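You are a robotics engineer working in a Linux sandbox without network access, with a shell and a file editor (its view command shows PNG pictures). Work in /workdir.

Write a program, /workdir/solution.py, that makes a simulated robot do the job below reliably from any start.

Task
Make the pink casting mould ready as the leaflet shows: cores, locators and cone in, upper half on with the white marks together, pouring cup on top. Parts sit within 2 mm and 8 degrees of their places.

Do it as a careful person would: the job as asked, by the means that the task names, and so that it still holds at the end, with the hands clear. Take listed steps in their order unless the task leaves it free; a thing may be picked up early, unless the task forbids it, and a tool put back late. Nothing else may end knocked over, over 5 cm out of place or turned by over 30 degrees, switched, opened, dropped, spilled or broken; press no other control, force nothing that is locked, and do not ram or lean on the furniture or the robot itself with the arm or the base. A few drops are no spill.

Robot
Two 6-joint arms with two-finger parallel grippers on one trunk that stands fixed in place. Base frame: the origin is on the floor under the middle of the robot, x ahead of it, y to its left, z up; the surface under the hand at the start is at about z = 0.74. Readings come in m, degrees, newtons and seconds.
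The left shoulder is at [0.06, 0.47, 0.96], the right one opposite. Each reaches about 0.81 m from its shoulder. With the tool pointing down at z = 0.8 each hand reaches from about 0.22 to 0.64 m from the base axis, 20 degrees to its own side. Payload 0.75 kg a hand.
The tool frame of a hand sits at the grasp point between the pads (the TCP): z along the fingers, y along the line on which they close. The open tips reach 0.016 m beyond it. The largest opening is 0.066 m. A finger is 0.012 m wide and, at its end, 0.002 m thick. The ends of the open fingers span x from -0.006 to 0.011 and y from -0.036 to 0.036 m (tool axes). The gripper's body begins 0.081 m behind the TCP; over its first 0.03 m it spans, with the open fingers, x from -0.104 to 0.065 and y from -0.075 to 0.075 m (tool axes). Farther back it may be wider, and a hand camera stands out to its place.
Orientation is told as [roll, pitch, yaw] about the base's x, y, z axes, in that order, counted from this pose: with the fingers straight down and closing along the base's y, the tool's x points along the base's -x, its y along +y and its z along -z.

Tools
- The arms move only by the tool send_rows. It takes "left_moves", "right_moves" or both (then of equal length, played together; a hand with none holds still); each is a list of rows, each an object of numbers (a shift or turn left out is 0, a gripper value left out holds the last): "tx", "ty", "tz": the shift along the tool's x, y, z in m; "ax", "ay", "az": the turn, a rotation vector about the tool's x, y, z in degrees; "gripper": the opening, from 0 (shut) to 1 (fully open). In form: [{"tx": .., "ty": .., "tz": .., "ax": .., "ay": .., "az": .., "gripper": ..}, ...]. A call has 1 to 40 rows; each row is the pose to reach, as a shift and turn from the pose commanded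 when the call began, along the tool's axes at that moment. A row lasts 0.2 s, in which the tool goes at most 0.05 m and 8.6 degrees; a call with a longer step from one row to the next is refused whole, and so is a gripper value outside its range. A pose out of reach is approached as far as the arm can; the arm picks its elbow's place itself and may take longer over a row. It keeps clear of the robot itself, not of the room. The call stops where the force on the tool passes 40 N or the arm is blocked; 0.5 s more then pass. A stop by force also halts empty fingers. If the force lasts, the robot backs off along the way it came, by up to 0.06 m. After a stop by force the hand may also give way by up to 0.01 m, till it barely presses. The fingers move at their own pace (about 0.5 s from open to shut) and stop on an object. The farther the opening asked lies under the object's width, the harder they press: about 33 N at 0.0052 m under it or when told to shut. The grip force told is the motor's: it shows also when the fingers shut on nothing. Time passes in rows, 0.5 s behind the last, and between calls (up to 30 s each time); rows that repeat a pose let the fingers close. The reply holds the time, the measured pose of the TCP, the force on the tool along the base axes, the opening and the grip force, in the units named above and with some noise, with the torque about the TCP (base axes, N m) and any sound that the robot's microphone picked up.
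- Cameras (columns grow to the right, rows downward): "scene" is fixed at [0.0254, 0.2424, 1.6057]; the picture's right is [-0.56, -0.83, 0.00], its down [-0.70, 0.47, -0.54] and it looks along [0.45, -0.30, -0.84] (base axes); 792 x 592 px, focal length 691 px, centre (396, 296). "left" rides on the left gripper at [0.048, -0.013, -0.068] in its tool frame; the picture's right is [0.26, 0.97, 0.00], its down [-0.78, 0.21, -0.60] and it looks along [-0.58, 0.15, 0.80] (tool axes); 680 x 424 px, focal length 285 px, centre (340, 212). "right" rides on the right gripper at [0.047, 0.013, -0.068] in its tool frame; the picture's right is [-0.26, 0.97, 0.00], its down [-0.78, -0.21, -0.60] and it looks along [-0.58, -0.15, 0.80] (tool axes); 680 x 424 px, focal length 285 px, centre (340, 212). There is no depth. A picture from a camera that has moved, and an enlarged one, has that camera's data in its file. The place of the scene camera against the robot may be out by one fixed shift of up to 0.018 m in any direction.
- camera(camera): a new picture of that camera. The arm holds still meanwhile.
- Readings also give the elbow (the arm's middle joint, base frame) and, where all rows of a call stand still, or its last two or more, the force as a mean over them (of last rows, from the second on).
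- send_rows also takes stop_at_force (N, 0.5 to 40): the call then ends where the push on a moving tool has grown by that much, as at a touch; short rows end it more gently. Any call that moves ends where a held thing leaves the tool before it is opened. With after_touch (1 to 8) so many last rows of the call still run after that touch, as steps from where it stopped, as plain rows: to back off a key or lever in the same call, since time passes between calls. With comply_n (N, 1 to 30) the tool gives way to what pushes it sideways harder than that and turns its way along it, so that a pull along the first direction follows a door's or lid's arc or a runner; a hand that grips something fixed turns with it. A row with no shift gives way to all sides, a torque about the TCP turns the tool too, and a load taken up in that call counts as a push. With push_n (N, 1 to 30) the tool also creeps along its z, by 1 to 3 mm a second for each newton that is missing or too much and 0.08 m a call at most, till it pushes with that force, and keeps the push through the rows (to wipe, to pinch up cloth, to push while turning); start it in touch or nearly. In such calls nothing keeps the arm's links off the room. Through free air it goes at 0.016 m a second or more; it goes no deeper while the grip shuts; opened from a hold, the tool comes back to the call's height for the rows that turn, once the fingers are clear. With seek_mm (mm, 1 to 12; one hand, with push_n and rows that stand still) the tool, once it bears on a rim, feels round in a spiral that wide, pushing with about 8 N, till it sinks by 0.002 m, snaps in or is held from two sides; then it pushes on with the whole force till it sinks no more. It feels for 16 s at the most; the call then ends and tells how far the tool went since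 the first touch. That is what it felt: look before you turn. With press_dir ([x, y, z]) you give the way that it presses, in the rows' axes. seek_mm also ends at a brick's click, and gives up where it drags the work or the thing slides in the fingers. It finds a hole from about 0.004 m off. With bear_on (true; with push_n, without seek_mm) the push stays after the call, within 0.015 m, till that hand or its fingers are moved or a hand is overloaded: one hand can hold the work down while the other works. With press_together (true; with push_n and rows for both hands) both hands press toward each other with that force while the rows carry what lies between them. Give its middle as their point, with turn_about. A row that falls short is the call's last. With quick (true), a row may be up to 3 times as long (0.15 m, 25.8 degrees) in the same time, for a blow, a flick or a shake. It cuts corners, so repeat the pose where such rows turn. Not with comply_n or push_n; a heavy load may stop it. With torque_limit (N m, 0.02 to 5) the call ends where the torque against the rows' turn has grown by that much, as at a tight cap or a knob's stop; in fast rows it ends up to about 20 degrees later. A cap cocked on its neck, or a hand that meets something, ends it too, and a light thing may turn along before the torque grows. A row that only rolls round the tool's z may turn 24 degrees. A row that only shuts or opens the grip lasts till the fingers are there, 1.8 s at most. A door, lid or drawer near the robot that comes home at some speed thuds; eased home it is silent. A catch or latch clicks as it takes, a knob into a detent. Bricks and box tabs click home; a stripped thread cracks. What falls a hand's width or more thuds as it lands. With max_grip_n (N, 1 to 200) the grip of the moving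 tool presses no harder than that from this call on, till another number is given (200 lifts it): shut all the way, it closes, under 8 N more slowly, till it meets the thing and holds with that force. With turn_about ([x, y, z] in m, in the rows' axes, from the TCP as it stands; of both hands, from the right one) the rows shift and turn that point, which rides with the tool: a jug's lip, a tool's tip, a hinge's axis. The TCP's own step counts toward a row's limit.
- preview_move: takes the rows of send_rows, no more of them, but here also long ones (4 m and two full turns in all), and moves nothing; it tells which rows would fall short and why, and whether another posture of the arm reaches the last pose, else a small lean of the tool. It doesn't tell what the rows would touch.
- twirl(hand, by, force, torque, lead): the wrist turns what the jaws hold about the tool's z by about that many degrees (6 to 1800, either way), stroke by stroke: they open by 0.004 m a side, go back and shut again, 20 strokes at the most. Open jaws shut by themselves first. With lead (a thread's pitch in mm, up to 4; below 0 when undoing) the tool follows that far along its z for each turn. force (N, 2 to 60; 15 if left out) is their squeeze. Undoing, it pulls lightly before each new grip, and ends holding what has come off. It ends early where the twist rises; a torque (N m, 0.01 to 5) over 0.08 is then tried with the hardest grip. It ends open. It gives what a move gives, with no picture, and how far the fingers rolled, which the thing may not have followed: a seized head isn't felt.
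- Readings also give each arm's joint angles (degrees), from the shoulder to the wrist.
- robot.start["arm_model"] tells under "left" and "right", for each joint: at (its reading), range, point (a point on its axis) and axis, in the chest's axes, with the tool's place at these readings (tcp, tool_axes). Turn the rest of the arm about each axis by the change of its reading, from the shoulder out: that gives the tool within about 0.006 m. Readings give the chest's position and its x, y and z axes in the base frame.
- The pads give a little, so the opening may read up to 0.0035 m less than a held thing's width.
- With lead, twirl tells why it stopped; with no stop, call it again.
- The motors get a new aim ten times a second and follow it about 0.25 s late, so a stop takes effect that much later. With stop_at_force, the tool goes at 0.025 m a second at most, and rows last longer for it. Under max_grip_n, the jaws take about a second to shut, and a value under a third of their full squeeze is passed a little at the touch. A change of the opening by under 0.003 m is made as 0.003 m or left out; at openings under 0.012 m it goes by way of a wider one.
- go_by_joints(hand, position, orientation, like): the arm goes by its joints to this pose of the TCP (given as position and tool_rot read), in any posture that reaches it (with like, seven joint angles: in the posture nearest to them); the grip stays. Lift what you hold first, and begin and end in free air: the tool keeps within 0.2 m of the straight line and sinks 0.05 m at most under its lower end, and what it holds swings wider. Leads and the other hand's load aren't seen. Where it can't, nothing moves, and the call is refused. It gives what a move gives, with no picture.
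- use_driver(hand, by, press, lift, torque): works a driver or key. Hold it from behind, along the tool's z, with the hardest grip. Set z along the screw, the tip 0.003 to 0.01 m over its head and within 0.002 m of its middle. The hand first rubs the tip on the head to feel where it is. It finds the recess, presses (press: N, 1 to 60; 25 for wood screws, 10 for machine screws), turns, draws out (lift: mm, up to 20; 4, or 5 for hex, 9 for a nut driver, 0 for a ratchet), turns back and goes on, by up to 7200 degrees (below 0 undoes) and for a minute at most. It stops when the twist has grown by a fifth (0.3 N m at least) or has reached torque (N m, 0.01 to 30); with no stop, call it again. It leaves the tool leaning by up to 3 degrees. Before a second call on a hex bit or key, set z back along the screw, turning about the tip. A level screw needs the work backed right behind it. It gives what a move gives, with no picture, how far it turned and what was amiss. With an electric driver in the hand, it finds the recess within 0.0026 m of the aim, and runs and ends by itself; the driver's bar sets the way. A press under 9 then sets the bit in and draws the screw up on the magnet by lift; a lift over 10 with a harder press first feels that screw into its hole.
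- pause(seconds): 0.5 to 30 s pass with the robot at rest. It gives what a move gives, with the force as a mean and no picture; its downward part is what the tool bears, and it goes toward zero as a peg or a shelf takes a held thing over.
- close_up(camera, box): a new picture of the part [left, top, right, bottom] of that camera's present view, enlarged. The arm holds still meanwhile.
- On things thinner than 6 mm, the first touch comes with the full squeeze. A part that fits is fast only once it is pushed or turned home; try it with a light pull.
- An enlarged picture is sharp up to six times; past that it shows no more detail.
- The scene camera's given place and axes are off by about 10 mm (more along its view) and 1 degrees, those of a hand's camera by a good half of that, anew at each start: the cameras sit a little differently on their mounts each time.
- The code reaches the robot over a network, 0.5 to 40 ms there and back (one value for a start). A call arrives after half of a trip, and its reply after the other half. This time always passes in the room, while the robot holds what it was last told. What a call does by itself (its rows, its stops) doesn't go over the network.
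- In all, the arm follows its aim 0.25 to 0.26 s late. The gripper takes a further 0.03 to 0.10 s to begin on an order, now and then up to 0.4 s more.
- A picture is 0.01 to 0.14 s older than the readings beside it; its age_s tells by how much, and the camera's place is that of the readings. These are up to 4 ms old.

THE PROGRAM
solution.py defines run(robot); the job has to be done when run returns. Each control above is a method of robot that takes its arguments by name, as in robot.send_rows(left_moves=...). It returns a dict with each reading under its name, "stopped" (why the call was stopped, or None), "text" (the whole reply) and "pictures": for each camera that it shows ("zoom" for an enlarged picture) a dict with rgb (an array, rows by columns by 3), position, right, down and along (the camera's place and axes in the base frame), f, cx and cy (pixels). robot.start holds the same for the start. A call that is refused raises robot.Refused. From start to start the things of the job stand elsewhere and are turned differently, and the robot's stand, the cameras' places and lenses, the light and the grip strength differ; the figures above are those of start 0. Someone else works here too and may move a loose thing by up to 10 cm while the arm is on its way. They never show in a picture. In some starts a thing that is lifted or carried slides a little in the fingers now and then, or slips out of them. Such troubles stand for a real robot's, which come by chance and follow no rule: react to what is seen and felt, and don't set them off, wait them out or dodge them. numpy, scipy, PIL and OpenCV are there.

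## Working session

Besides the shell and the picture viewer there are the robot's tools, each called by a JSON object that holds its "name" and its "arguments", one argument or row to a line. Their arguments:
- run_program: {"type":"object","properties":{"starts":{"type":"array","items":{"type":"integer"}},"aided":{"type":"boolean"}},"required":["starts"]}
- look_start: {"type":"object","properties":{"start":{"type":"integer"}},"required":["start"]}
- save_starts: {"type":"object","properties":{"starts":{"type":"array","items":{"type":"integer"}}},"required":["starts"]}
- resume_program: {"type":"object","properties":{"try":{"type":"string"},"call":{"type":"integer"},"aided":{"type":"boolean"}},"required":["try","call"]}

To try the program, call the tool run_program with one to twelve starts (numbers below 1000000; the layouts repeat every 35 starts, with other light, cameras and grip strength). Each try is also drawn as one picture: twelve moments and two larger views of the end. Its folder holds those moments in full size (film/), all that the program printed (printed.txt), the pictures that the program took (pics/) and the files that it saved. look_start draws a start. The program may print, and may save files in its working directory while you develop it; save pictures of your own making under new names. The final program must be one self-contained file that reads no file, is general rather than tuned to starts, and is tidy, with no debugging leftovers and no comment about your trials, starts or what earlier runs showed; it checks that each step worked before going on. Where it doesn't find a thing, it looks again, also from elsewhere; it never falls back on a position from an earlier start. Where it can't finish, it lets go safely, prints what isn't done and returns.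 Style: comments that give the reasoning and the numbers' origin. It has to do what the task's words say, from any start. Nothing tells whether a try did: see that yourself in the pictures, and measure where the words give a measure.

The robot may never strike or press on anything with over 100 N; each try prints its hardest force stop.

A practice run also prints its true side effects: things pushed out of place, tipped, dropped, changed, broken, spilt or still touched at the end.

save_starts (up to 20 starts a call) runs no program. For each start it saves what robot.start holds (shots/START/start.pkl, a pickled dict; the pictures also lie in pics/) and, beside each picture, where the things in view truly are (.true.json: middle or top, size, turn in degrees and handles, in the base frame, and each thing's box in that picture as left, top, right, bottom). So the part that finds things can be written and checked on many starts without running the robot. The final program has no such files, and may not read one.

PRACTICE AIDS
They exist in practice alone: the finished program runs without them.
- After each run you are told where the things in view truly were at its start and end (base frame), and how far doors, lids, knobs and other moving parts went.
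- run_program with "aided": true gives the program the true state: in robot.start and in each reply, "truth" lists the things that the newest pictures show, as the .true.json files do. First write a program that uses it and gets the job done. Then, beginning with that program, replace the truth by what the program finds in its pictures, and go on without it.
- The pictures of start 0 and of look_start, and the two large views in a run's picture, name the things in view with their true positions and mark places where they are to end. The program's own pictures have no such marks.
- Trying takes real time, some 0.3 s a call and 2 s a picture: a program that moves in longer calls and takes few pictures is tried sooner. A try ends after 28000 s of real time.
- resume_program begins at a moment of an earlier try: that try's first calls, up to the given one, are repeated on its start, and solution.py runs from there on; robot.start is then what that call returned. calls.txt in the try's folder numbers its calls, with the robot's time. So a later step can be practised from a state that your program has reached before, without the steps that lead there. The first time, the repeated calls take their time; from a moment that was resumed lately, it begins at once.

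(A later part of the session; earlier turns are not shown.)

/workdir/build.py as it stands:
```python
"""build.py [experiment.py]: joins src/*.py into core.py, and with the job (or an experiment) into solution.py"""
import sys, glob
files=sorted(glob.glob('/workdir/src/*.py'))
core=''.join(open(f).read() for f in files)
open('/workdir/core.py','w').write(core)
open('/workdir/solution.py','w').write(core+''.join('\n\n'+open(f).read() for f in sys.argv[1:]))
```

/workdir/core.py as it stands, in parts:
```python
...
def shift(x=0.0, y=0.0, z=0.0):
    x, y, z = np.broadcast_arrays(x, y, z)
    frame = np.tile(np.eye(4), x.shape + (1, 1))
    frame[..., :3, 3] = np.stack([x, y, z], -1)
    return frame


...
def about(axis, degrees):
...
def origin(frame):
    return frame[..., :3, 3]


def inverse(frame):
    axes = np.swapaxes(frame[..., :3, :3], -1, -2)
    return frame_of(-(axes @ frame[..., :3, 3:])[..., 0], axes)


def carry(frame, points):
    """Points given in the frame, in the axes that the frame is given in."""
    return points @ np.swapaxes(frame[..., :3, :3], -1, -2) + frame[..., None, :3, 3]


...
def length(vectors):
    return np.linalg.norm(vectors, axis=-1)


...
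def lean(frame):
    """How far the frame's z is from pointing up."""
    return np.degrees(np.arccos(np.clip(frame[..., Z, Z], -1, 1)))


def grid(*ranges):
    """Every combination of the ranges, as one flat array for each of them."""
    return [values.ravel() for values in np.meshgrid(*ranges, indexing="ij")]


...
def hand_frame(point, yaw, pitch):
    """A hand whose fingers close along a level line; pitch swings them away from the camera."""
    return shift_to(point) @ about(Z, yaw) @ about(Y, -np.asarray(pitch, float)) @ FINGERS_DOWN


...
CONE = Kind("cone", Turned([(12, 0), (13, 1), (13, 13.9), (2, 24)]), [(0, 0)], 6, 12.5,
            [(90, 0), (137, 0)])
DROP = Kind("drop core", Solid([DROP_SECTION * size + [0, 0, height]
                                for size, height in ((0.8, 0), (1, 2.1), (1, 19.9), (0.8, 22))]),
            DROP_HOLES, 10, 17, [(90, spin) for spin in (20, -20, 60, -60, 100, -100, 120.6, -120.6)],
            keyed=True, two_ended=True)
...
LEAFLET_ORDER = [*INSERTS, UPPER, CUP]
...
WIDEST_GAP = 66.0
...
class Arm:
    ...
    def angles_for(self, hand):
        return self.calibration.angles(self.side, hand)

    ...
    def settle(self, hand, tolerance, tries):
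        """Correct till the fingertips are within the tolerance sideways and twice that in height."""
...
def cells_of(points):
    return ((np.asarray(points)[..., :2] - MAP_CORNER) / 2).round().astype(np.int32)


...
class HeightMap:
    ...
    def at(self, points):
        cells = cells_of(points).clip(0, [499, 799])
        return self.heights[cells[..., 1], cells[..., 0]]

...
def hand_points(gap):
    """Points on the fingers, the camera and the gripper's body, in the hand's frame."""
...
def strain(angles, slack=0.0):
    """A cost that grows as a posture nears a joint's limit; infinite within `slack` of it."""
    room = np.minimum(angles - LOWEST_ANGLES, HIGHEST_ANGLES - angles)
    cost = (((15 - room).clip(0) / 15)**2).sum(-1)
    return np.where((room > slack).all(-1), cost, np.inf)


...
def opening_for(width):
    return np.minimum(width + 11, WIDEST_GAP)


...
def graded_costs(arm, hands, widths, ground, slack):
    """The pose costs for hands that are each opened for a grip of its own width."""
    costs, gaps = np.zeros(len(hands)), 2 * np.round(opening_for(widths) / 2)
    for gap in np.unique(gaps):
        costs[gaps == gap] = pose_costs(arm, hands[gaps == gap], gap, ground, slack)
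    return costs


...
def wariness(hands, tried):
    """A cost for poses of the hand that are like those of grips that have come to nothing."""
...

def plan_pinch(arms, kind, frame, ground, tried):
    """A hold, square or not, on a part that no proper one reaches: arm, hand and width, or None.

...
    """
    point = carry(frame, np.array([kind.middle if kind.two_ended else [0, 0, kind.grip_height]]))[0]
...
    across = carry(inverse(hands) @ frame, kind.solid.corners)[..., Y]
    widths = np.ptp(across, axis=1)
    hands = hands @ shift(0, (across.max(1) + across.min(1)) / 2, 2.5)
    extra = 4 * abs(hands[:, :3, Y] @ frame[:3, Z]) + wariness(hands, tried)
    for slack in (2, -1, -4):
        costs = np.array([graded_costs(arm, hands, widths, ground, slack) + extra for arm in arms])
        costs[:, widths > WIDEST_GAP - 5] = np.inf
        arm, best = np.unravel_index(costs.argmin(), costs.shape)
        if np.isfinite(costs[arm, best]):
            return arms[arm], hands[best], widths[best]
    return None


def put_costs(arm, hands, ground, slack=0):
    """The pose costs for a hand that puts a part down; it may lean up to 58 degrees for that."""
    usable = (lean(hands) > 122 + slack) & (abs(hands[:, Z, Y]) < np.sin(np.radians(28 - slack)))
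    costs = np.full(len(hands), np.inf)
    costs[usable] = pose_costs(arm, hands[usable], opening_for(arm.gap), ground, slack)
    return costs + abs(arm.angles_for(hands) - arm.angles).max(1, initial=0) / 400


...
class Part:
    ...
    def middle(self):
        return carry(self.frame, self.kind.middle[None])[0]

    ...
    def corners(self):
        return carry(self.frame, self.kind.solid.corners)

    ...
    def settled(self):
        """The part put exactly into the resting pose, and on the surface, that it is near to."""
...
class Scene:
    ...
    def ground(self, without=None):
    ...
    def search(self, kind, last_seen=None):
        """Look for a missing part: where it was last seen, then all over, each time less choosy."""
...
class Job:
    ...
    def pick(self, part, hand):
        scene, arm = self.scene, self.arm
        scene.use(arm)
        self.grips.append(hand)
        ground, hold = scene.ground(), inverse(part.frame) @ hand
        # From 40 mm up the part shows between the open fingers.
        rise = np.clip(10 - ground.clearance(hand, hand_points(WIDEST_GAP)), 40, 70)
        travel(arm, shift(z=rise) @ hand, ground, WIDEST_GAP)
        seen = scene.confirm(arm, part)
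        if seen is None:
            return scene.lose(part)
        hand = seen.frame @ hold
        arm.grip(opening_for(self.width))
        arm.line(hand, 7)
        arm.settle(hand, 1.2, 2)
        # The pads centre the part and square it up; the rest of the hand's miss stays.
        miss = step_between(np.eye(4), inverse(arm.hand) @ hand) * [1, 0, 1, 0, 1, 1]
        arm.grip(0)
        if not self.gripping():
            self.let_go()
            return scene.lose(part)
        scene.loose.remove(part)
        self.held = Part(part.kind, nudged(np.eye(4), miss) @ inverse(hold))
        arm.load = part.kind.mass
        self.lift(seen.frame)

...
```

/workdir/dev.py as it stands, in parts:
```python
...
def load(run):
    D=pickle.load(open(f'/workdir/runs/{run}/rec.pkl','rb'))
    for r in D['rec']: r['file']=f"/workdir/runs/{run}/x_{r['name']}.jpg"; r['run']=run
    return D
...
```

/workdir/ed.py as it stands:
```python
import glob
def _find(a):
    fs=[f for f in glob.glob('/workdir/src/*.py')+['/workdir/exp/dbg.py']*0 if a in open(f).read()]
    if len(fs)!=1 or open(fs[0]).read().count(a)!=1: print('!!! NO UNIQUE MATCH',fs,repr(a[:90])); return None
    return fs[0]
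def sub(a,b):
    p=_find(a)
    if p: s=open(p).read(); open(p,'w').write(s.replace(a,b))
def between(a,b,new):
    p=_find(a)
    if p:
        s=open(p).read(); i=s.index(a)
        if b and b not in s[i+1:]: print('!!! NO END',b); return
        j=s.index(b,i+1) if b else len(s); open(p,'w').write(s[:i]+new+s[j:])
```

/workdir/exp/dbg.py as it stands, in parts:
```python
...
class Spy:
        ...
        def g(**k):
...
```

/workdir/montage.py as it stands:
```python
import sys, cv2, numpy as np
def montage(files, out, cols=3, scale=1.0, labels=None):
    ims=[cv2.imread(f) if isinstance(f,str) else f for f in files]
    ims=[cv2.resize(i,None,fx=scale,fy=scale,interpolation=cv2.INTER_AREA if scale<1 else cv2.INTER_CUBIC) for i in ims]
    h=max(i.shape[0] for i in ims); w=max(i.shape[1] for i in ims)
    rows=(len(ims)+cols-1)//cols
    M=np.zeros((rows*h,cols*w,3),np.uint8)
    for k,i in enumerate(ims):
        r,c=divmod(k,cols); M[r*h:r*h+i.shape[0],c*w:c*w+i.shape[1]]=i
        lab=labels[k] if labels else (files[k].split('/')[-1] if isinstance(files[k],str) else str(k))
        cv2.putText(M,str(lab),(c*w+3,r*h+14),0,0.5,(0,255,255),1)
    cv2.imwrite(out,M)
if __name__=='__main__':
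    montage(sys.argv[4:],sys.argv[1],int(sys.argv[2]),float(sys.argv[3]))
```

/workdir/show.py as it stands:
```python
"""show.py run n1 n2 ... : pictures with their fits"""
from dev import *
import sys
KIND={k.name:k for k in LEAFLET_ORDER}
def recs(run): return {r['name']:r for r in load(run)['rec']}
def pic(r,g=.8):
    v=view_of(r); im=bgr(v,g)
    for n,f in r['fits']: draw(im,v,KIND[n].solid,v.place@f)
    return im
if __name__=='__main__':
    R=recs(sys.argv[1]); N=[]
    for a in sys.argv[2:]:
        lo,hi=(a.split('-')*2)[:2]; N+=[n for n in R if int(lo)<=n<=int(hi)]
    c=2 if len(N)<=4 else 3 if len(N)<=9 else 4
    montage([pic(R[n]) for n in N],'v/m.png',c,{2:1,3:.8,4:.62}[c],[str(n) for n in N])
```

```bash
cd /workdir && cat > exp/s19.py <<'E'
from dev import *
import sys
state,fixed,bare,board,loose=pickle.load(open('runs/018_start19/scene.pkl','rb'))
KN={k.name:k for k in LEAFLET_ORDER}
class R: pass
R.start=pickle.load(open('shots/19/start.pkl','rb'))
s=Scene(R); s.calibration.state=state; s.bench.fixed=fixed.astype(np.float32); s.bench.bare=np.unpackbits(bare).reshape(800,500)>0; s.bench.board=board; s.mould_found=True
s.loose=[Part(KN[n],f) for n,f in loose if KN[n] not in (DROP,CONE)]
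print(origin(board),origin(s.mould),state)
rec=[r for r in load('018_start19')['rec'] if 468<=r['name']<=472 and r['fits']][-1]
f=rec['place']@rec['fits'][-1][1]; p=Part(DROP,f).settled(); print(p.frame,p.middle)
for seated in ([],[Part(CONE,CONE.seats[0])]+[Part(DROP,x) for x in DROP.seats[:3]]):
    s.seated=seated; g=s.ground()
    r=plan_pinch(s.arms,DROP,p.frame,g,[])
    print(len(seated),r and (r[0].side,180-lean(r[1]),r[0].angles_for(r[1]),r[1][2,0]))
point=p.middle
hands = hand_frame(point, *grid(np.arange(0, 360, 5.0), np.arange(-60, 61, 2.5)))
across = carry(inverse(hands) @ p.frame, DROP.solid.corners)[..., Y]
widths = np.ptp(across, axis=1)
hands = hands @ shift(0, (across.max(1) + across.min(1)) / 2, 2.5)
for arm in s.arms:
    A=arm.angles_for(hands); ok=np.isfinite(strain(A,-4))&np.isfinite(strain(arm.angles_for(shift(z=35)@hands),-4)); print(arm.side,ok.sum())
    out=[]
    for a,h,w in zip(A[ok],hands[ok],widths[ok]):
        pts=hand_points(opening_for(w)); placed=carry(h,pts); room=placed[...,2]-g.at(placed); tips=pts[:,2]>-20
        out.append((min(room[tips].min()+3.5,room[~tips].min()+1),a,180-lean(h),h[2,0],room[tips].min(),room[~tips].min(),pts[room.argmin()],w))
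    for o in sorted(out,key=lambda o:-o[0])[:8]: print('%.1f'%o[0],o[1],'tilt %.0f cam %.1f tips %.1f body %.1f'%o[2:6],o[6],'%.0f'%o[7])
im=cv2.applyColorMap(((g.heights-735)*2.5).clip(0,255).astype(np.uint8),cv2.COLORMAP_TURBO); cv2.circle(im,tuple(cells_of(point).tolist()),3,(255,255,255),1)
cv2.imwrite('v/m.png',cv2.resize(im[200:600,100:400],None,fx=2,fy=2,interpolation=cv2.INTER_NEAREST))
E
./py exp/s19.py; grep -h settle runs/01[78]_*/log.txt | python -c "
import sys,re,numpy as np
E=np.array([[float(x) for x in re.search(r'-> \[(.*?)\]',l)[1].split()[:3]] for l in sys.stdin]); e=np.linalg.norm(E*[1,1,.5],axis=1); print(len(e),[(t,(e>t).sum()) for t in (1.2,1.5,2,2.5,3)])"
```

```text
[462. -71. 752.] [462.3  -70.83 772.  ] [   0.71   -2.62    0.93   -0.02    0.36    0.15    2.29    0.85    0.29   -0.04    0.09   -0.2    -0.24   -1.91   -0.7     2.62   -0.17    0.44    0.06   -0.17   -1.15   -0.89    0.08    0.05
   -0.05    0.35   -0.37    1.43  462.3   -70.83 -179.95]
[[ -0.64   0.29  -0.71 602.31]
 [ -0.65   0.29   0.7  -32.51]
 [  0.41   0.91   0.   746.5 ]
 [  0.     0.     0.     1.  ]] [594.48 -24.78 746.5 ]
0 None
4 None
right 323
-6.5 [ 38.34  69.43 -54.79   4.61  48.65 170.75] tilt 27 cam 0.5 tips -10.0 body 7.7 [ -5.   -18.04  -0.  ] 22
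-6.7 [ 40.73  69.84 -55.59  -5.91  47.76  13.15] tilt 30 cam -0.5 tips -10.2 body -2.1 [ 5.   17.92 -0.  ] 25
-6.7 [ 39.85  69.28 -54.45  -2.01  46.67   5.38] tilt 30 cam -0.5 tips -10.2 body 8.0 [ 5.   17.55 -0.  ] 24
-6.7 [ 38.97  69.15 -54.19   2.05  46.43  -2.57] tilt 30 cam -0.5 tips -10.2 body 8.0 [ 5.   17.09 -0.  ] 23
-6.7 [ 38.09  69.45 -54.8    6.07  47.02 -10.47] tilt 30 cam -0.5 tips -10.2 body 8.0 [ 5.   16.54 -0.  ] 22
-6.7 [  42.93   69.95  -54.92  -14.93   48.96 -150.05] tilt 30 cam 0.5 tips -10.2 body -3.9 [ -5.   -19.87  -0.  ] 26
-6.7 [  42.05   68.43  -51.82  -11.71   46.01 -157.06] tilt 30 cam 0.5 tips -10.2 body -3.9 [ -5.   -19.69  -0.  ] 25
-6.7 [  41.12   67.42  -49.77   -7.9    43.9  -164.77] tilt 30 cam 0.5 tips -10.2 body -3.9 [ -5.   -19.42  -0.  ] 25
left 115
-5.8 [-45.7   69.56 -49.24  20.12  28.57 150.47] tilt 42 cam 0.7 tips -8.1 body -6.8 [-6.6  16.46 -5.  ] 21
-7.2 [-41.81  69.69 -50.66  -7.2   27.49   8.59] tilt 42 cam -0.7 tips -10.7 body 2.3 [  5.  -15.6  -0. ] 17
-7.2 [-43.02  69.59 -50.45   1.61  27.33  -3.78] tilt 42 cam -0.7 tips -10.7 body -0.2 [  5.   -16.24  -0.  ] 18
-7.2 [ -39.42   69.77  -49.66  -23.67   28.52 -147.7 ] tilt 42 cam 0.7 tips -10.7 body -5.7 [-5.   15.51 -0.  ] 20
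-7.2 [ -40.65   68.76  -47.57  -16.08   25.72 -158.83] tilt 42 cam 0.7 tips -10.7 body -5.7 [-5.   14.84 -0.  ] 19
-7.3 [-39.27  69.76 -49.53 -26.86  26.96  35.23] tilt 45 cam -0.7 tips -10.8 body 2.4 [  5.   -17.01  -0.  ] 20
-7.3 [-40.51  68.71 -47.34 -18.89  23.84  23.83] tilt 45 cam -0.7 tips -10.8 body -2.5 [  5.   -16.34  -0.  ] 19
-7.3 [-41.77  68.16 -46.2   -8.61  22.09  10.01] tilt 45 cam -0.7 tips -10.8 body -2.5 [  5.  -15.6  -0. ] 17
431 [(1.2, np.int64(72)), (1.5, np.int64(40)), (2, np.int64(27)), (2.5, np.int64(13)), (3, np.int64(11))]
```

```bash
cd /workdir && ./py show.py 018_start19 390 398-415 418 431
```

```text
(no output)
```

View /workdir/v/m.png

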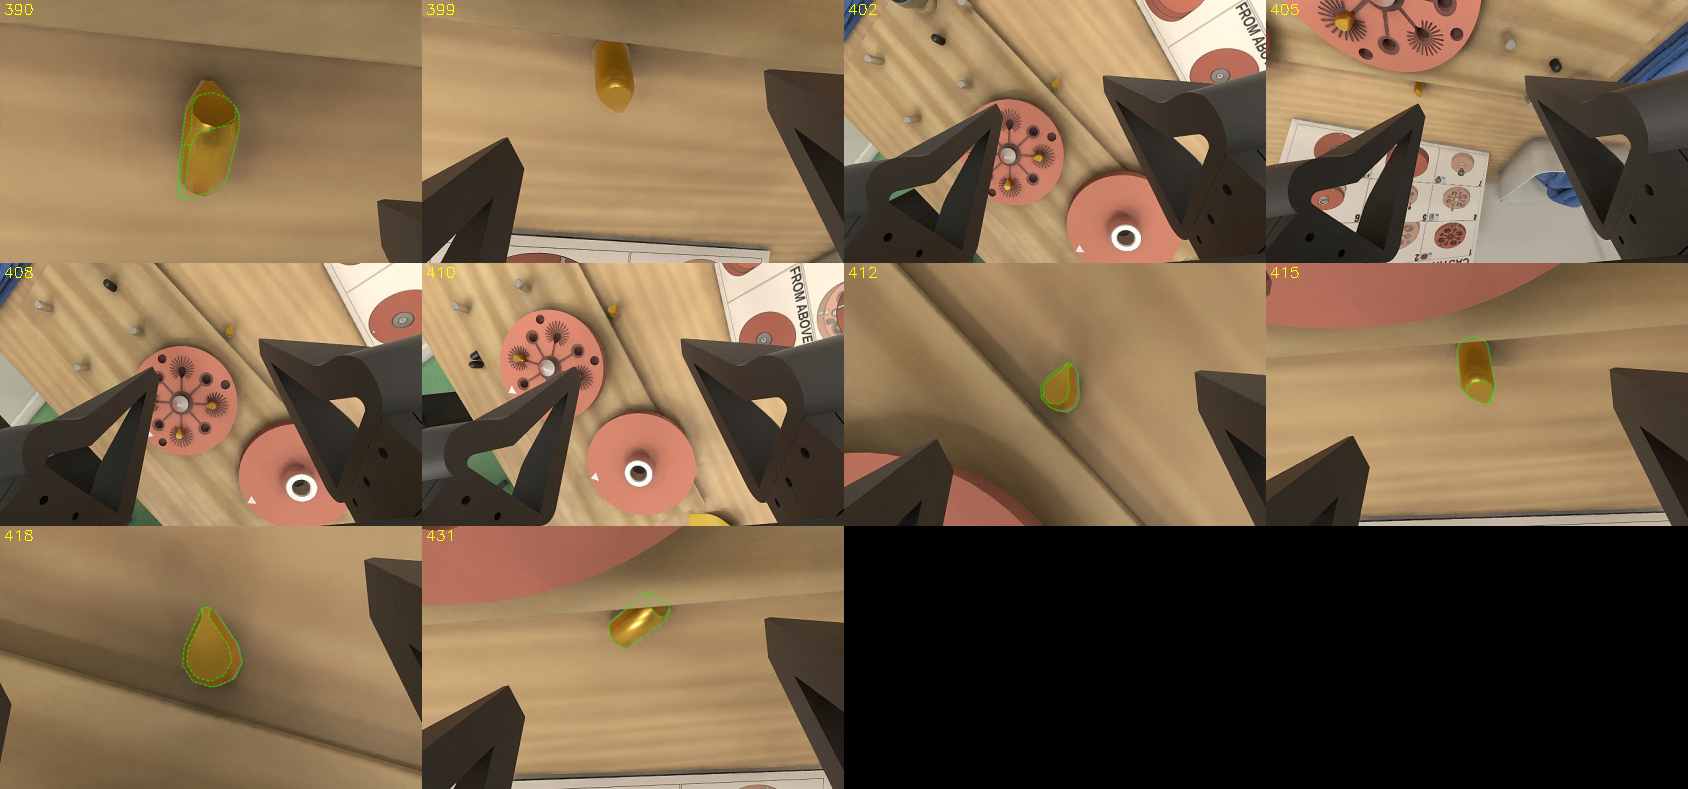

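```bash
cd /workdir && cat dev.py; cat > exp/ld.py <<'E'
from dev import *
import sys,glob
for run in sorted(glob.glob('runs/01[78]_*')):
    run=run[5:]
    try: R=load(run)['rec']
    except Exception: continue
    for r in R:
        if r['gap']>60 and len(r['fits'])==1 and r['fits'][0][0]=='drop core':
            f=r['place']@r['fits'][0][1]; p=Part(DROP,f)
            if abs(lean(f)-90)>30: continue
            T=[t for t in r['truth'] if t['name']=='drop core']
            if not T: continue
            t=min(T,key=lambda t:length(np.array(t['centre'])*1000-p.middle))
            z=t['centre'][2]*1000; z-=752 if z>753 else 740
            print(run,r['name'],p.middle.round(),'tip up %.0f'%np.degrees(np.arcsin(-f[2,0])),'true half height %.1f'%z,'mine %.1f'%(np.ptp(p.corners[:,2])/2),{k:v for k,v in t.items() if k in('size','tilt','yaw','turn')})
E
./py exp/ld.py | cut -c1-200 | awk '{d=$(NF)}1' | head -150
```

```text
from core import *
import pickle, glob, time, os
from montage import montage
np.set_printoptions(precision=2,suppress=True,linewidth=200)
def draw(im,view,solid,frame,col=(0,255,0)):
    pts,sp=solid.outline(carry(inverse(frame),view.eye[None])[0])
    for p,s in zip(pts,sp):
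        a,b=view.pixels(carry(frame,np.array([p-s*.3,p+s*.3])))
        if max(abs(a).max(),abs(b).max())<5000: cv2.line(im,tuple((a*16).astype(int)),tuple((b*16).astype(int)),col,1,cv2.LINE_AA,4)
    return im
def bgr(view,g=1): return (255*(view.rgb[...,::-1]/255.)**g).astype(np.uint8).copy()
def given_place(p):
    U,_,V=np.linalg.svd(np.array([p['right'],p['down'],p['along']]).T); return frame_of(np.array(p['position'])*1000,U@V)
def load(run):
    D=pickle.load(open(f'/workdir/runs/{run}/rec.pkl','rb'))
    for r in D['rec']: r['file']=f"/workdir/runs/{run}/x_{r['name']}.jpg"; r['run']=run
    return D
def view_of(r):
    v=View(dict(r,rgb=cv2.imread(r['file'])[...,::-1].copy()),r['place'])
    if r.get('hand') is not None:
        for s in(-1,1): v.hide(carry(r['hand'],finger(s,r['gap'],75).reshape(-1,3)),.8*v.scale(origin(r['hand'])))
    return v
RUNS=[os.path.basename(d) for d in sorted(glob.glob('/workdir/runs/009_*')+glob.glob('/workdir/runs/010_*'))]
def pairs(name=None):
    out=[]
    for run in RUNS:
        R=[r for r in load(run)['rec'] if 'thing' in r]
        for a,b in zip(R[::2],R[1::2]):
            if 'tilt' in a['thing'] and a['thing']['name'] in ([name] if name else ('drop core','round core','domed locator','spreader cone','upper mould half','pouring cup')): out.append((a,b))
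    return out
def crop(im,w=300,h=300): H,W=im.shape[:2]; return im[H//2-h//2:H//2+h//2,W//2-w//2:W//2+w//2]
def final_views(run,first='sm'):
    D=load(run); cal=Calibration(); cal.state=D['cal']; out=[]
    for r in D['rec']:
        if r['name'][0] in first:
            r['hand']=cal.hand(r['side'],r['angles']); r['place']=r['hand']@D['mounts'][r['side']]
            v=view_of(r); v.rec=r; out.append(v)
    return D,cal,out
017_start1 74 [ 589. -152.  746.] tip up -30 true half height 5.0 mine 6.4 {'size': [0.013, 0.018, 0.022], 'yaw': -82.0, 'tilt': 90}
017_start1 76 [ 589. -152.  746.] tip up -30 true half height 5.0 mine 6.4 {'size': [0.013, 0.018, 0.022], 'yaw': -82.0, 'tilt': 90}
017_start1 297 [ 592. -153.  747.] tip up -30 true half height 5.0 mine 6.3 {'size': [0.013, 0.018, 0.022], 'yaw': -82.0, 'tilt': 90}
017_start1 309 [ 371. -199.  759.] tip up -30 true half height 5.0 mine 6.5 {'size': [0.013, 0.018, 0.022], 'yaw': -109.0, 'tilt': 90}
017_start1 312 [ 371. -199.  759.] tip up -30 true half height 5.0 mine 6.5 {'size': [0.013, 0.018, 0.022], 'yaw': -109.0, 'tilt': 90}
017_start1 314 [ 371. -198.  758.] tip up -30 true half height 5.0 mine 6.3 {'size': [0.013, 0.018, 0.022], 'yaw': -109.0, 'tilt': 90}
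017_start1 331 [371.  90. 758.] tip up 30 true half height 7.0 mine 6.3 {'size': [0.013, 0.018, 0.022], 'yaw': 90.0, 'tilt': 90}
017_start1 341 [365.  91. 758.] tip up 74 true half height 8.0 mine 8.9 {'size': [0.013, 0.018, 0.022], 'yaw': 90.0, 'tilt': 90}
017_start1 344 [365.  91. 758.] tip up 74 true half height 8.0 mine 8.9 {'size': [0.013, 0.018, 0.022], 'yaw': 90.0, 'tilt': 90}
017_start1 347 [364.  91. 759.] tip up 74 true half height 8.0 mine 8.8 {'size': [0.013, 0.018, 0.022], 'yaw': 90.0, 'tilt': 90}
017_start16 230 [414. -43. 759.] tip up -23 true half height 5.0 mine 6.5 {'size': [0.013, 0.018, 0.022], 'yaw': -134.0, 'tilt': 90}
017_start16 233 [414. -43. 759.] tip up -23 true half height 5.0 mine 6.5 {'size': [0.013, 0.018, 0.022], 'yaw': -134.0, 'tilt': 90}
017_start16 283 [420.  18. 759.] tip up -28 true half height 5.0 mine 6.5 {'size': [0.013, 0.018, 0.022], 'yaw': 88.0, 'tilt': 90}
017_start16 286 [420.  18. 759.] tip up -28 true half height 5.0 mine 6.5 {'size': [0.013, 0.018, 0.022], 'yaw': 88.0, 'tilt': 90}
017_start16 289 [420.  19. 759.] tip up -28 true half height 5.0 mine 6.4 {'size': [0.013, 0.018, 0.022], 'yaw': 88.0, 'tilt': 90}
017_start16 312 [331. -56. 746.] tip up -10 true half height 5.0 mine 6.3 {'size': [0.013, 0.018, 0.022], 'yaw': -90.0, 'tilt': 90}
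017_start16 332 [436.  20. 759.] tip up -31 true half height 6.0 mine 6.4 {'size': [0.013, 0.018, 0.022], 'yaw': 0.0, 'tilt': 90}
017_start16 334 [442.  19. 757.] tip up -4 true half height 6.0 mine 6.4 {'size': [0.013, 0.018, 0.022], 'yaw': 0.0, 'tilt': 90}
017_start16 337 [442.  19. 757.] tip up -4 true half height 6.0 mine 6.4 {'size': [0.013, 0.018, 0.022], 'yaw': 0.0, 'tilt': 90}
017_start16 339 [442.  18. 758.] tip up -4 true half height 6.0 mine 6.4 {'size': [0.013, 0.018, 0.022], 'yaw': 0.0, 'tilt': 90}
017_start16 356 [432.  76. 759.] tip up 70 true half height 8.0 mine 8.6 {'size': [0.013, 0.018, 0.022], 'yaw': -59.0, 'tilt': 90}
017_start16 420 [414. -42. 757.] tip up -23 true half height 5.0 mine 6.4 {'size': [0.013, 0.018, 0.022], 'yaw': -134.0, 'tilt': 90}
017_start16 432 [ 329. -131.  747.] tip up -29 true half height 5.0 mine 6.4 {'size': [0.013, 0.018, 0.022], 'yaw': -164.0, 'tilt': 90}
017_start16 434 [ 329. -131.  747.] tip up -29 true half height 5.0 mine 6.4 {'size': [0.013, 0.018, 0.022], 'yaw': -164.0, 'tilt': 90}
017_start16 438 [ 330. -131.  746.] tip up -29 true half height 5.0 mine 6.4 {'size': [0.013, 0.018, 0.022], 'yaw': -164.0, 'tilt': 90}
017_start16 457 [328.  -4. 746.] tip up -10 true half height 5.0 mine 6.3 {'size': [0.013, 0.018, 0.022], 'yaw': 91.0, 'tilt': 90}
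017_start16 476 [431.  14. 758.] tip up 70 true half height 5.0 mine 8.6 {'size': [0.013, 0.018, 0.022], 'yaw': -90.0, 'tilt': 90}
017_start16 478 [432.  12. 759.] tip up -25 true half height 5.0 mine 6.5 {'size': [0.013, 0.018, 0.022], 'yaw': -90.0, 'tilt': 90}
017_start16 481 [432.  12. 759.] tip up -25 true half height 5.0 mine 6.5 {'size': [0.013, 0.018, 0.022], 'yaw': -90.0, 'tilt': 90}
017_start16 483 [432.  13. 758.] tip up -25 true half height 5.0 mine 6.4 {'size': [0.013, 0.018, 0.022], 'yaw': -90.0, 'tilt': 90}
017_start16 498 [329. -64. 745.] tip up -10 true half height 5.0 mine 6.3 {'size': [0.013, 0.018, 0.022], 'yaw': -90.0, 'tilt': 90}
017_start16 518 [331.  -9. 751.] tip up 30 true half height 5.0 mine 6.4 {'size': [0.013, 0.018, 0.022], 'yaw': -180.0, 'tilt': 90}
017_start16 520 [324.  -8. 748.] tip up -29 true half height 5.0 mine 6.4 {'size': [0.013, 0.018, 0.022], 'yaw': -180.0, 'tilt': 90}
017_start16 523 [324.  -8. 748.] tip up -29 true half height 5.0 mine 6.4 {'size': [0.013, 0.018, 0.022], 'yaw': -180.0, 'tilt': 90}
017_start16 528 [324. -11. 748.] tip up -29 true half height 5.0 mine 6.4 {'size': [0.013, 0.018, 0.022], 'yaw': -180.0, 'tilt': 90}
017_start16 540 [384.  31. 747.] tip up 43 true half height 8.0 mine 7.5 {'size': [0.013, 0.018, 0.022], 'yaw': 1.0, 'tilt': 90}
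017_start16 543 [384.  31. 747.] tip up 43 true half height 8.0 mine 7.5 {'size': [0.013, 0.018, 0.022], 'yaw': 1.0, 'tilt': 90}
017_start16 546 [384.  30. 747.] tip up 43 true half height 8.0 mine 7.5 {'size': [0.013, 0.018, 0.022], 'yaw': 1.0, 'tilt': 90}
017_start16 558 [440. 213. 759.] tip up -28 true half height 5.0 mine 6.4 {'size': [0.013, 0.018, 0.022], 'yaw': -152.0, 'tilt': 90}
017_start16 560 [440. 213. 759.] tip up -28 true half height 5.0 mine 6.4 {'size': [0.013, 0.018, 0.022], 'yaw': -152.0, 'tilt': 90}
017_start16 562 [439. 215. 757.] tip up -28 true half height 5.0 mine 6.4 {'size': [0.013, 0.018, 0.022], 'yaw': -152.0, 'tilt': 90}
017_start16 570 [437. 222. 758.] tip up -30 true half height 5.0 mine 6.4 {'size': [0.013, 0.018, 0.022], 'yaw': -157.0, 'tilt': 90}
017_start16 573 [437. 222. 758.] tip up -30 true half height 5.0 mine 6.4 {'size': [0.013, 0.018, 0.022], 'yaw': -157.0, 'tilt': 90}
017_start16 575 [436. 221. 757.] tip up -30 true half height 5.0 mine 6.3 {'size': [0.013, 0.018, 0.022], 'yaw': -157.0, 'tilt': 90}
017_start16 589 [463. 154. 757.] tip up -10 true half height 5.0 mine 6.3 {'size': [0.013, 0.018, 0.022], 'yaw': -119.0, 'tilt': 90}
017_start16 608 [430.  90. 761.] tip up 71 true half height 8.0 mine 8.7 {'size': [0.013, 0.018, 0.022], 'yaw': -60.0, 'tilt': 90}
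017_start4 85 [548. 201. 747.] tip up 71 true half height 9.0 mine 8.7 {'size': [0.013, 0.018, 0.022], 'yaw': 94.0, 'tilt': 90}
017_start4 88 [548. 201. 747.] tip up 71 true half height 9.0 mine 8.7 {'size': [0.013, 0.018, 0.022], 'yaw': 94.0, 'tilt': 90}
017_start4 206 [548. 200. 746.] tip up 70 true half height 9.0 mine 8.6 {'size': [0.013, 0.018, 0.022], 'yaw': 94.0, 'tilt': 90}
017_start4 209 [548. 200. 746.] tip up 70 true half height 9.0 mine 8.6 {'size': [0.013, 0.018, 0.022], 'yaw': 94.0, 'tilt': 90}
017_start4 346 [548. 201. 747.] tip up 70 true half height 9.0 mine 8.6 {'size': [0.013, 0.018, 0.022], 'yaw': 94.0, 'tilt': 90}
017_start4 362 [331. 101. 759.] tip up 70 true half height 8.0 mine 8.6 {'size': [0.013, 0.018, 0.022], 'yaw': -90.0, 'tilt': 90}
017_start6 151 [562. -21. 746.] tip up -30 true half height 5.0 mine 6.4 {'size': [0.013, 0.018, 0.022], 'yaw': -79.0, 'tilt': 90}
017_start6 154 [562. -21. 746.] tip up -30 true half height 5.0 mine 6.4 {'size': [0.013, 0.018, 0.022], 'yaw': -79.0, 'tilt': 90}
017_start6 254 [561. -20. 747.] tip up -30 true half height 5.0 mine 6.3 {'size': [0.013, 0.018, 0.022], 'yaw': -79.0, 'tilt': 90}
017_start6 269 [ 333. -124.  758.] tip up -30 true half height 5.0 mine 6.4 {'size': [0.013, 0.018, 0.022], 'yaw': -95.0, 'tilt': 90}
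017_start6 271 [ 333. -124.  758.] tip up -30 true half height 5.0 mine 6.4 {'size': [0.013, 0.018, 0.022], 'yaw': -95.0, 'tilt': 90}
017_start6 274 [ 334. -124.  758.] tip up -30 true half height 5.0 mine 6.3 {'size': [0.013, 0.018, 0.022], 'yaw': -95.0, 'tilt': 90}
017_start6 291 [ 329. -249.  758.] tip up 30 true half height 7.0 mine 6.3 {'size': [0.013, 0.018, 0.022], 'yaw': 90.0, 'tilt': 90}
017_start7 133 [589. 250. 748.] tip up 38 true half height 8.0 mine 7.2 {'size': [0.013, 0.018, 0.022], 'yaw': 166.0, 'tilt': 90}
017_start7 136 [589. 250. 748.] tip up 38 true half height 8.0 mine 7.2 {'size': [0.013, 0.018, 0.022], 'yaw': 166.0, 'tilt': 90}
017_start7 195 [357.  69. 758.] tip up 69 true half height 8.0 mine 8.7 {'size': [0.013, 0.018, 0.022], 'yaw': -126.0, 'tilt': 90}
017_start7 198 [357.  69. 758.] tip up 69 true half height 8.0 mine 8.7 {'size': [0.013, 0.018, 0.022], 'yaw': -126.0, 'tilt': 90}
017_start7 200 [357.  70. 759.] tip up 69 true half height 8.0 mine 8.6 {'size': [0.013, 0.018, 0.022], 'yaw': -126.0, 'tilt': 90}
017_start7 249 [492. -70. 779.] tip up -26 true half height 25.0 mine 6.6 {'size': [0.013, 0.018, 0.022], 'yaw': -9.0, 'tilt': 90}
017_start7 252 [492. -70. 779.] tip up -26 true half height 25.0 mine 6.6 {'size': [0.013, 0.018, 0.022], 'yaw': -9.0, 'tilt': 90}
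017_start7 255 [491. -70. 779.] tip up -26 true half height 25.0 mine 6.4 {'size': [0.013, 0.018, 0.022], 'yaw': -9.0, 'tilt': 90}
017_start7 273 [ 370. -191.  759.] tip up -10 true half height 5.0 mine 6.3 {'size': [0.013, 0.018, 0.022], 'yaw': 0.0, 'tilt': 90}
017_start7 289 [372.  23. 758.] tip up -10 true half height 6.0 mine 6.3 {'size': [0.013, 0.018, 0.022], 'yaw': 29.0, 'tilt': 90}
017_start7 312 [370.  70. 759.] tip up -31 true half height 5.0 mine 6.4 {'size': [0.013, 0.018, 0.022], 'yaw': 30.0, 'tilt': 90}
017_start7 314 [379.  74. 759.] tip up -28 true half height 5.0 mine 6.4 {'size': [0.013, 0.018, 0.022], 'yaw': 30.0, 'tilt': 90}
017_start7 317 [379.  74. 759.] tip up -28 true half height 5.0 mine 6.4 {'size': [0.013, 0.018, 0.022], 'yaw': 30.0, 'tilt': 90}
017_start7 321 [379.  75. 758.] tip up -28 true half height 5.0 mine 6.4 {'size': [0.013, 0.018, 0.022], 'yaw': 30.0, 'tilt': 90}
017_start7 338 [371.  16. 758.] tip up 30 true half height 5.0 mine 6.3 {'size': [0.013, 0.018, 0.022], 'yaw': 91.0, 'tilt': 90}
017_start7 340 [371.  11. 759.] tip up -28 true half height 5.0 mine 6.4 {'size': [0.013, 0.018, 0.022], 'yaw': 91.0, 'tilt': 90}
017_start7 343 [371.  11. 759.] tip up -28 true half height 5.0 mine 6.4 {'size': [0.013, 0.018, 0.022], 'yaw': 91.0, 'tilt': 90}
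017_start7 349 [371.  12. 757.] tip up -28 true half height 5.0 mine 6.4 {'size': [0.013, 0.018, 0.022], 'yaw': 91.0, 'tilt': 90}
017_start7 367 [371.  59. 758.] tip up -10 true half height 6.0 mine 6.3 {'size': [0.013, 0.018, 0.022], 'yaw': 61.0, 'tilt': 90}
017_start7 383 [ 372. -186.  761.] tip up 30 true half height 7.0 mine 6.4 {'size': [0.013, 0.018, 0.022], 'yaw': -151.0, 'tilt': 90}
017_start7 452 [588. 250. 747.] tip up 38 true half height 8.0 mine 7.1 {'size': [0.013, 0.018, 0.022], 'yaw': 167.0, 'tilt': 90}
017_start7 465 [377. 193. 759.] tip up 69 true half height 8.0 mine 8.6 {'size': [0.013, 0.018, 0.022], 'yaw': 125.0, 'tilt': 90}
017_start7 468 [377. 193. 759.] tip up 69 true half height 8.0 mine 8.6 {'size': [0.013, 0.018, 0.022], 'yaw': 125.0, 'tilt': 90}
017_start7 471 [377. 194. 758.] tip up 69 true half height 8.0 mine 8.6 {'size': [0.013, 0.018, 0.022], 'yaw': 125.0, 'tilt': 90}
017_start9 124 [607. 113. 746.] tip up -30 true half height 5.0 mine 6.4 {'size': [0.013, 0.018, 0.022], 'yaw': -91.0, 'tilt': 90}
017_start9 126 [607. 113. 746.] tip up -30 true half height 5.0 mine 6.4 {'size': [0.013, 0.018, 0.022], 'yaw': -91.0, 'tilt': 90}
017_start9 139 [319. -51. 747.] tip up -28 true half height 5.0 mine 6.5 {'size': [0.013, 0.018, 0.022], 'yaw': 92.0, 'tilt': 90}
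017_start9 142 [319. -51. 747.] tip up -28 true half height 5.0 mine 6.5 {'size': [0.013, 0.018, 0.022], 'yaw': 92.0, 'tilt': 90}
017_start9 258 [321. -51. 747.] tip up -28 true half height 5.0 mine 6.4 {'size': [0.013, 0.018, 0.022], 'yaw': 92.0, 'tilt': 90}
017_start9 270 [ 281. -128.  746.] tip up -28 true half height 5.0 mine 6.4 {'size': [0.013, 0.018, 0.022], 'yaw': 89.0, 'tilt': 90}
017_start9 273 [ 281. -128.  746.] tip up -28 true half height 5.0 mine 6.4 {'size': [0.013, 0.018, 0.022], 'yaw': 89.0, 'tilt': 90}
017_start9 275 [ 280. -127.  746.] tip up -28 true half height 5.0 mine 6.4 {'size': [0.013, 0.018, 0.022], 'yaw': 89.0, 'tilt': 90}
017_start9 292 [370.  89. 759.] tip up 30 true half height 7.0 mine 6.3 {'size': [0.013, 0.018, 0.022], 'yaw': -120.0, 'tilt': 90}
017_start9 338 [608. 113. 746.] tip up -30 true half height 5.0 mine 6.3 {'size': [0.013, 0.018, 0.022], 'yaw': -91.0, 'tilt': 90}
017_start9 352 [281. 189. 747.] tip up -34 true half height 5.0 mine 6.8 {'size': [0.013, 0.018, 0.022], 'yaw': 150.0, 'tilt': 90}
017_start9 355 [281. 189. 747.] tip up -34 true half height 5.0 mine 6.8 {'size': [0.013, 0.018, 0.022], 'yaw': 150.0, 'tilt': 90}
017_start9 357 [281. 189. 747.] tip up -34 true half height 5.0 mine 6.7 {'size': [0.013, 0.018, 0.022], 'yaw': 150.0, 'tilt': 90}
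017_start9 377 [371.  23. 759.] tip up 30 true half height 7.0 mine 6.3 {'size': [0.013, 0.018, 0.022], 'yaw': -91.0, 'tilt': 90}
018_start14 149 [ 556. -456.  745.] tip up -33 true half height 11.0 mine 6.9 {'size': [0.013, 0.018, 0.022], 'yaw': -56.0, 'tilt': 0}
018_start14 152 [ 556. -456.  745.] tip up -33 true half height 11.0 mine 6.9 {'size': [0.013, 0.018, 0.022], 'yaw': -56.0, 'tilt': 0}
018_start15 116 [269.  95. 747.] tip up -27 true half height 5.0 mine 6.5 {'size': [0.013, 0.018, 0.022], 'yaw': 98.0, 'tilt': 90}
018_start15 119 [269.  95. 747.] tip up -27 true half height 5.0 mine 6.5 {'size': [0.013, 0.018, 0.022], 'yaw': 98.0, 'tilt': 90}
018_start15 299 [270.  94. 746.] tip up -27 true half height 5.0 mine 6.4 {'size': [0.013, 0.018, 0.022], 'yaw': 98.0, 'tilt': 90}
018_start15 313 [342. 137. 758.] tip up -26 true half height 5.0 mine 6.4 {'size': [0.013, 0.018, 0.022], 'yaw': 96.0, 'tilt': 90}
018_start15 316 [342. 137. 758.] tip up -26 true half height 5.0 mine 6.4 {'size': [0.013, 0.018, 0.022], 'yaw': 96.0, 'tilt': 90}
018_start15 318 [342. 138. 758.] tip up -26 true half height 5.0 mine 6.4 {'size': [0.013, 0.018, 0.022], 'yaw': 96.0, 'tilt': 90}
018_start15 337 [321.  72. 757.] tip up 30 true half height 7.0 mine 6.3 {'size': [0.013, 0.018, 0.022], 'yaw': -120.0, 'tilt': 90}
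018_start15 353 [320. 119. 758.] tip up 70 true half height 5.0 mine 8.6 {'size': [0.013, 0.018, 0.022], 'yaw': -30.0, 'tilt': 90}
018_start15 355 [309. 127. 759.] tip up -30 true half height 5.0 mine 6.6 {'size': [0.013, 0.018, 0.022], 'yaw': -30.0, 'tilt': 90}
018_start15 358 [309. 127. 759.] tip up -30 true half height 5.0 mine 6.6 {'size': [0.013, 0.018, 0.022], 'yaw': -30.0, 'tilt': 90}
018_start15 360 [309. 127. 758.] tip up -30 true half height 5.0 mine 6.3 {'size': [0.013, 0.018, 0.022], 'yaw': -30.0, 'tilt': 90}
018_start15 376 [389. 210. 758.] tip up -11 true half height 5.0 mine 6.3 {'size': [0.013, 0.018, 0.022], 'yaw': 1.0, 'tilt': 90}
018_start15 393 [339. 140. 758.] tip up 30 true half height 7.0 mine 6.3 {'size': [0.013, 0.018, 0.022], 'yaw': -30.0, 'tilt': 90}
018_start19 73 [609. -96. 747.] tip up 73 true half height 9.0 mine 8.9 {'size': [0.013, 0.018, 0.022], 'yaw': 110.0, 'tilt': 90}
018_start19 76 [609. -96. 747.] tip up 73 true half height 9.0 mine 8.9 {'size': [0.013, 0.018, 0.022], 'yaw': 110.0, 'tilt': 90}
018_start19 78 [607. -37. 748.] tip up 52 true half height 9.0 mine 8.5 {'size': [0.013, 0.018, 0.022], 'yaw': -89.0, 'tilt': 90}
018_start19 81 [607. -37. 748.] tip up 52 true half height 9.0 mine 8.5 {'size': [0.013, 0.018, 0.022], 'yaw': -89.0, 'tilt': 90}
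018_start19 126 [605. 239. 743.] tip up 69 true half height 9.0 mine 8.7 {'size': [0.013, 0.018, 0.022], 'yaw': 77.0, 'tilt': 90}
018_start19 129 [605. 239. 743.] tip up 69 true half height 9.0 mine 8.7 {'size': [0.013, 0.018, 0.022], 'yaw': 77.0, 'tilt': 90}
018_start19 220 [609. -98. 746.] tip up 73 true half height 9.0 mine 8.8 {'size': [0.013, 0.018, 0.022], 'yaw': 110.0, 'tilt': 90}
018_start19 237 [ 381. -266.  758.] tip up 70 true half height 5.0 mine 8.6 {'size': [0.013, 0.018, 0.022], 'yaw': 62.0, 'tilt': 90}
018_start19 239 [ 384. -259.  759.] tip up -30 true half height 5.0 mine 6.4 {'size': [0.013, 0.018, 0.022], 'yaw': 62.0, 'tilt': 90}
018_start19 242 [ 384. -259.  759.] tip up -30 true half height 5.0 mine 6.4 {'size': [0.013, 0.018, 0.022], 'yaw': 62.0, 'tilt': 90}
018_start19 244 [ 384. -259.  758.] tip up -30 true half height 5.0 mine 6.3 {'size': [0.013, 0.018, 0.022], 'yaw': 62.0, 'tilt': 90}
018_start19 260 [ 390. -210.  759.] tip up 30 true half height 7.0 mine 6.3 {'size': [0.013, 0.018, 0.022], 'yaw': 90.0, 'tilt': 90}
018_start19 328 [605. 239. 745.] tip up 69 true half height 9.0 mine 8.6 {'size': [0.013, 0.018, 0.022], 'yaw': 77.0, 'tilt': 90}
018_start19 351 [382.  19. 758.] tip up 70 true half height 8.0 mine 8.6 {'size': [0.013, 0.018, 0.022], 'yaw': -60.0, 'tilt': 90}
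018_start19 390 [612. -37. 747.] tip up 53 true half height 9.0 mine 8.1 {'size': [0.013, 0.018, 0.022], 'yaw': -89.0, 'tilt': 90}
018_start19 428 [594. -25. 746.] tip up -27 true half height 5.0 mine 6.5 {'size': [0.013, 0.018, 0.022], 'yaw': 45.0, 'tilt': 90}
018_start19 431 [594. -25. 746.] tip up -27 true half height 5.0 mine 6.5 {'size': [0.013, 0.018, 0.022], 'yaw': 45.0, 'tilt': 90}
018_start19 469 [594. -25. 746.] tip up -24 true half height 5.0 mine 6.5 {'size': [0.013, 0.018, 0.022], 'yaw': 45.0, 'tilt': 90}
018_start19 472 [594. -25. 746.] tip up -24 true half height 5.0 mine 6.5 {'size': [0.013, 0.018, 0.022], 'yaw': 45.0, 'tilt': 90}
018_start19 550 [594. -25. 746.] tip up -26 true half height 5.0 mine 6.5 {'size': [0.013, 0.018, 0.022], 'yaw': 45.0, 'tilt': 90}
018_start19 553 [594. -25. 746.] tip up -26 true half height 5.0 mine 6.5 {'size': [0.013, 0.018, 0.022], 'yaw': 45.0, 'tilt': 90}
018_start19 590 [ 445. -513.  753.] tip up -11 true half height 21.0 mine 6.7 {'size': [0.013, 0.018, 0.022], 'yaw': 135.0, 'tilt': 180}
018_start19 592 [ 445. -513.  753.] tip up -11 true half height 21.0 mine 6.7 {'size': [0.013, 0.018, 0.022], 'yaw': 135.0, 'tilt': 180}
018_start19 635 [595. -24. 746.] tip up -31 true half height 5.0 mine 6.5 {'size': [0.013, 0.018, 0.022], 'yaw': 45.0, 'tilt': 90}
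018_start19 638 [595. -24. 746.] tip up -31 true half height 5.0 mine 6.5 {'size': [0.013, 0.018, 0.022], 'yaw': 45.0, 'tilt': 90}
018_start19 712 [595. -24. 746.] tip up -31 true half height 5.0 mine 6.4 {'size': [0.013, 0.018, 0.022], 'yaw': 45.0, 'tilt': 90}
018_start19 715 [595. -24. 746.] tip up -31 true half height 5.0 mine 6.4 {'size': [0.013, 0.018, 0.022], 'yaw': 45.0, 'tilt': 90}
018_start19 756 [ 430. -525.  754.] tip up -23 true half height 21.0 mine 7.2 {'size': [0.013, 0.018, 0.022], 'yaw': 135.0, 'tilt': 180}
018_start19 758 [ 430. -525.  754.] tip up -23 true half height 21.0 mine 7.2 {'size': [0.013, 0.018, 0.022], 'yaw': 135.0, 'tilt': 180}
018_start19 760 [ 431. -522.  765.] tip up -29 true half height 21.0 mine 6.4 {'size': [0.013, 0.018, 0.022], 'yaw': 135.0, 'tilt': 180}
018_start19 763 [ 431. -522.  765.] tip up -29 true half height 21.0 mine 6.4 {'size': [0.013, 0.018, 0.022], 'yaw': 135.0, 'tilt': 180}
018_start19 771 [ 424. -518.  747.] tip up 20 true half height 21.0 mine 7.1 {'size': [0.013, 0.018, 0.022], 'yaw': 135.0, 'tilt': 180}
018_start19 774 [ 424. -518.  747.] tip up 20 true half height 21.0 mine 7.1 {'size': [0.013, 0.018, 0.022], 'yaw': 135.0, 'tilt': 180}
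018_start21 148 [ 509. -455.  746.] tip up 34 true half height 11.0 mine 6.9 {'size': [0.013, 0.018, 0.022], 'yaw': -9.0, 'tilt': 0}
018_start21 150 [ 509. -455.  746.] tip up 34 true half height 11.0 mine 6.9 {'size': [0.013, 0.018, 0.022], 'yaw': -9.0, 'tilt': 0}
018_start26 122 [539.  37. 746.] tip up -9 true half height 6.0 mine 6.4 {'size': [0.013, 0.018, 0.022], 'yaw': -91.0, 'tilt': 90}
018_start26 125 [539.  37. 746.] tip up -9 true half height 6.0 mine 6.4 {'size': [0.013, 0.018, 0.022], 'yaw': -91.0, 'tilt': 90}
018_start26 342 [538.  37. 747.] tip up -9 true half height 6.0 mine 6.3 {'size': [0.013, 0.018, 0.022], 'yaw': -91.0, 'tilt': 90}
```

```bash
cd /workdir && grep -h "recognise drop" runs/018_start{14,21,19}/log.txt | awk '{print}' | grep -e "-4[0-9][0-9]\.\|-5[0-9][0-9]\." ; cat > exp/e1.py <<'E'
from ed import *
between('def plan_pinch(','def put_costs(','''def plan_pinch(arms, kind, frame, ground, tried):
    """A hold, square or not, on a part that no proper one reaches: arm, hand and width, or None.

    It serves to bring the part nearer. At need the margins for the ground and the joints are used up.
    """
    point = carry(frame, np.array([kind.middle if kind.two_ended else [0, 0, kind.grip_height]]))[0]
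    yaws, pitches, rolls, aside, up = np.random.default_rng(len(tried)).uniform(-1, 1, (5, 60000))
    # Cubed, most of the rolls and shifts are slight; the largest still leave a pad on the part.
    hands = (shift(z=3 * abs(up**3)) @ hand_frame(point, 180 * yaws, 60 * pitches)
             @ about(X, 22 * rolls**3) @ shift(4 * aside**3))
    across = kind.solid.corners @ (hands[:, :3, Y] @ frame[:3, :3]).T
    widths = np.ptp(across, axis=0)
    middles = (across.max(0) + across.min(0)) / 2 + ((origin(frame) - origin(hands)) * hands[:, :3, Y]).sum(1)
    hands = hands @ shift(0, middles, 2.5)
    extra = 4 * (abs(hands[:, :3, Y] @ frame[:3, Z]) + up**6 + aside**6) + wariness(hands, tried)
    for slack in (2, -1, -4):
        costs = np.array([graded_costs(arm, hands, widths, ground, slack) + extra for arm in arms])
        costs[:, widths > WIDEST_GAP - 5] = np.inf
        arm, best = np.unravel_index(costs.argmin(), costs.shape)
        if np.isfinite(costs[arm, best]):
            return arms[arm], hands[best], widths[best]
    return None


''')
sub('arm.settle(hand, 1.2, 2)','arm.settle(hand, 1.2, 4)')
E
./py exp/e1.py; python build.py exp/dbg.py; time ./py exp/s19.py | sed -n 7,8p;  time ./py exp/s7.py | head -8
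```

```text
 152   recognise drop core [ 556. -456.  745.] lean 88 0.01 TRUE [ 35.3 423.7   6.3] t0
 150   recognise drop core [ 509. -455.  746.] lean 89 0.01 TRUE [ 13.4 310.7  17.4] t0
 592   recognise drop core [ 445. -513.  753.] lean 92 0.03 TRUE [-17.1 406.6  19.5] t180
 758   recognise drop core [ 430. -525.  754.] lean 85 0.05 TRUE [ -2.2 418.3  19.3] t180
 763   recognise drop core [ 431. -522.  765.] lean 90 0.06 TRUE [ -3.1 414.7   8.4] t180
 774   recognise drop core [ 424. -518.  747.] lean 95 0.03 TRUE [  3.9 411.4  25.7] t180
0 ('right', np.float64(30.58750293722821), array([  39.75,   66.57,  -48.65,   -1.72,   42.3 , -162.89]), np.float64(0.49391752642484327))
4 ('right', np.float64(33.362631206235505), array([ 37.63,  65.45, -45.74,   8.34,  38.52,  20.22]), np.float64(-0.4596594992753496))
[454. -77. 752.] [454.56 -74.82 772.  ]
600 740 ('left', np.float64(46.04521430928261), array([-39.95,  66.37, -41.94, -14.95,  20.29,  15.77]), np.float64(-0.7196727750812811))
610 740 ('left', np.float64(49.569944681831515), array([-39.76,  66.93, -41.08, -16.52,  15.19,  19.97]), np.float64(-0.7605646733915638))
620 740 ('left', np.float64(48.399453396360855), array([-39.7 ,  69.56, -47.24,  -7.88,  19.3 ,   7.75]), np.float64(-0.7477912630618161))
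630 740 ('right', np.float64(48.182558906574855), array([ 40.98,  69.13, -47.76, -13.61,  18.95,  18.32]), np.float64(-0.7445322945709147))
636 740 None
641 740 None
645 740 None
real	0m1.296s
user	0m1.505s
sys	0m0.189s

real	0m2.535s
user	0m3.348s
sys	0m0.227s
```

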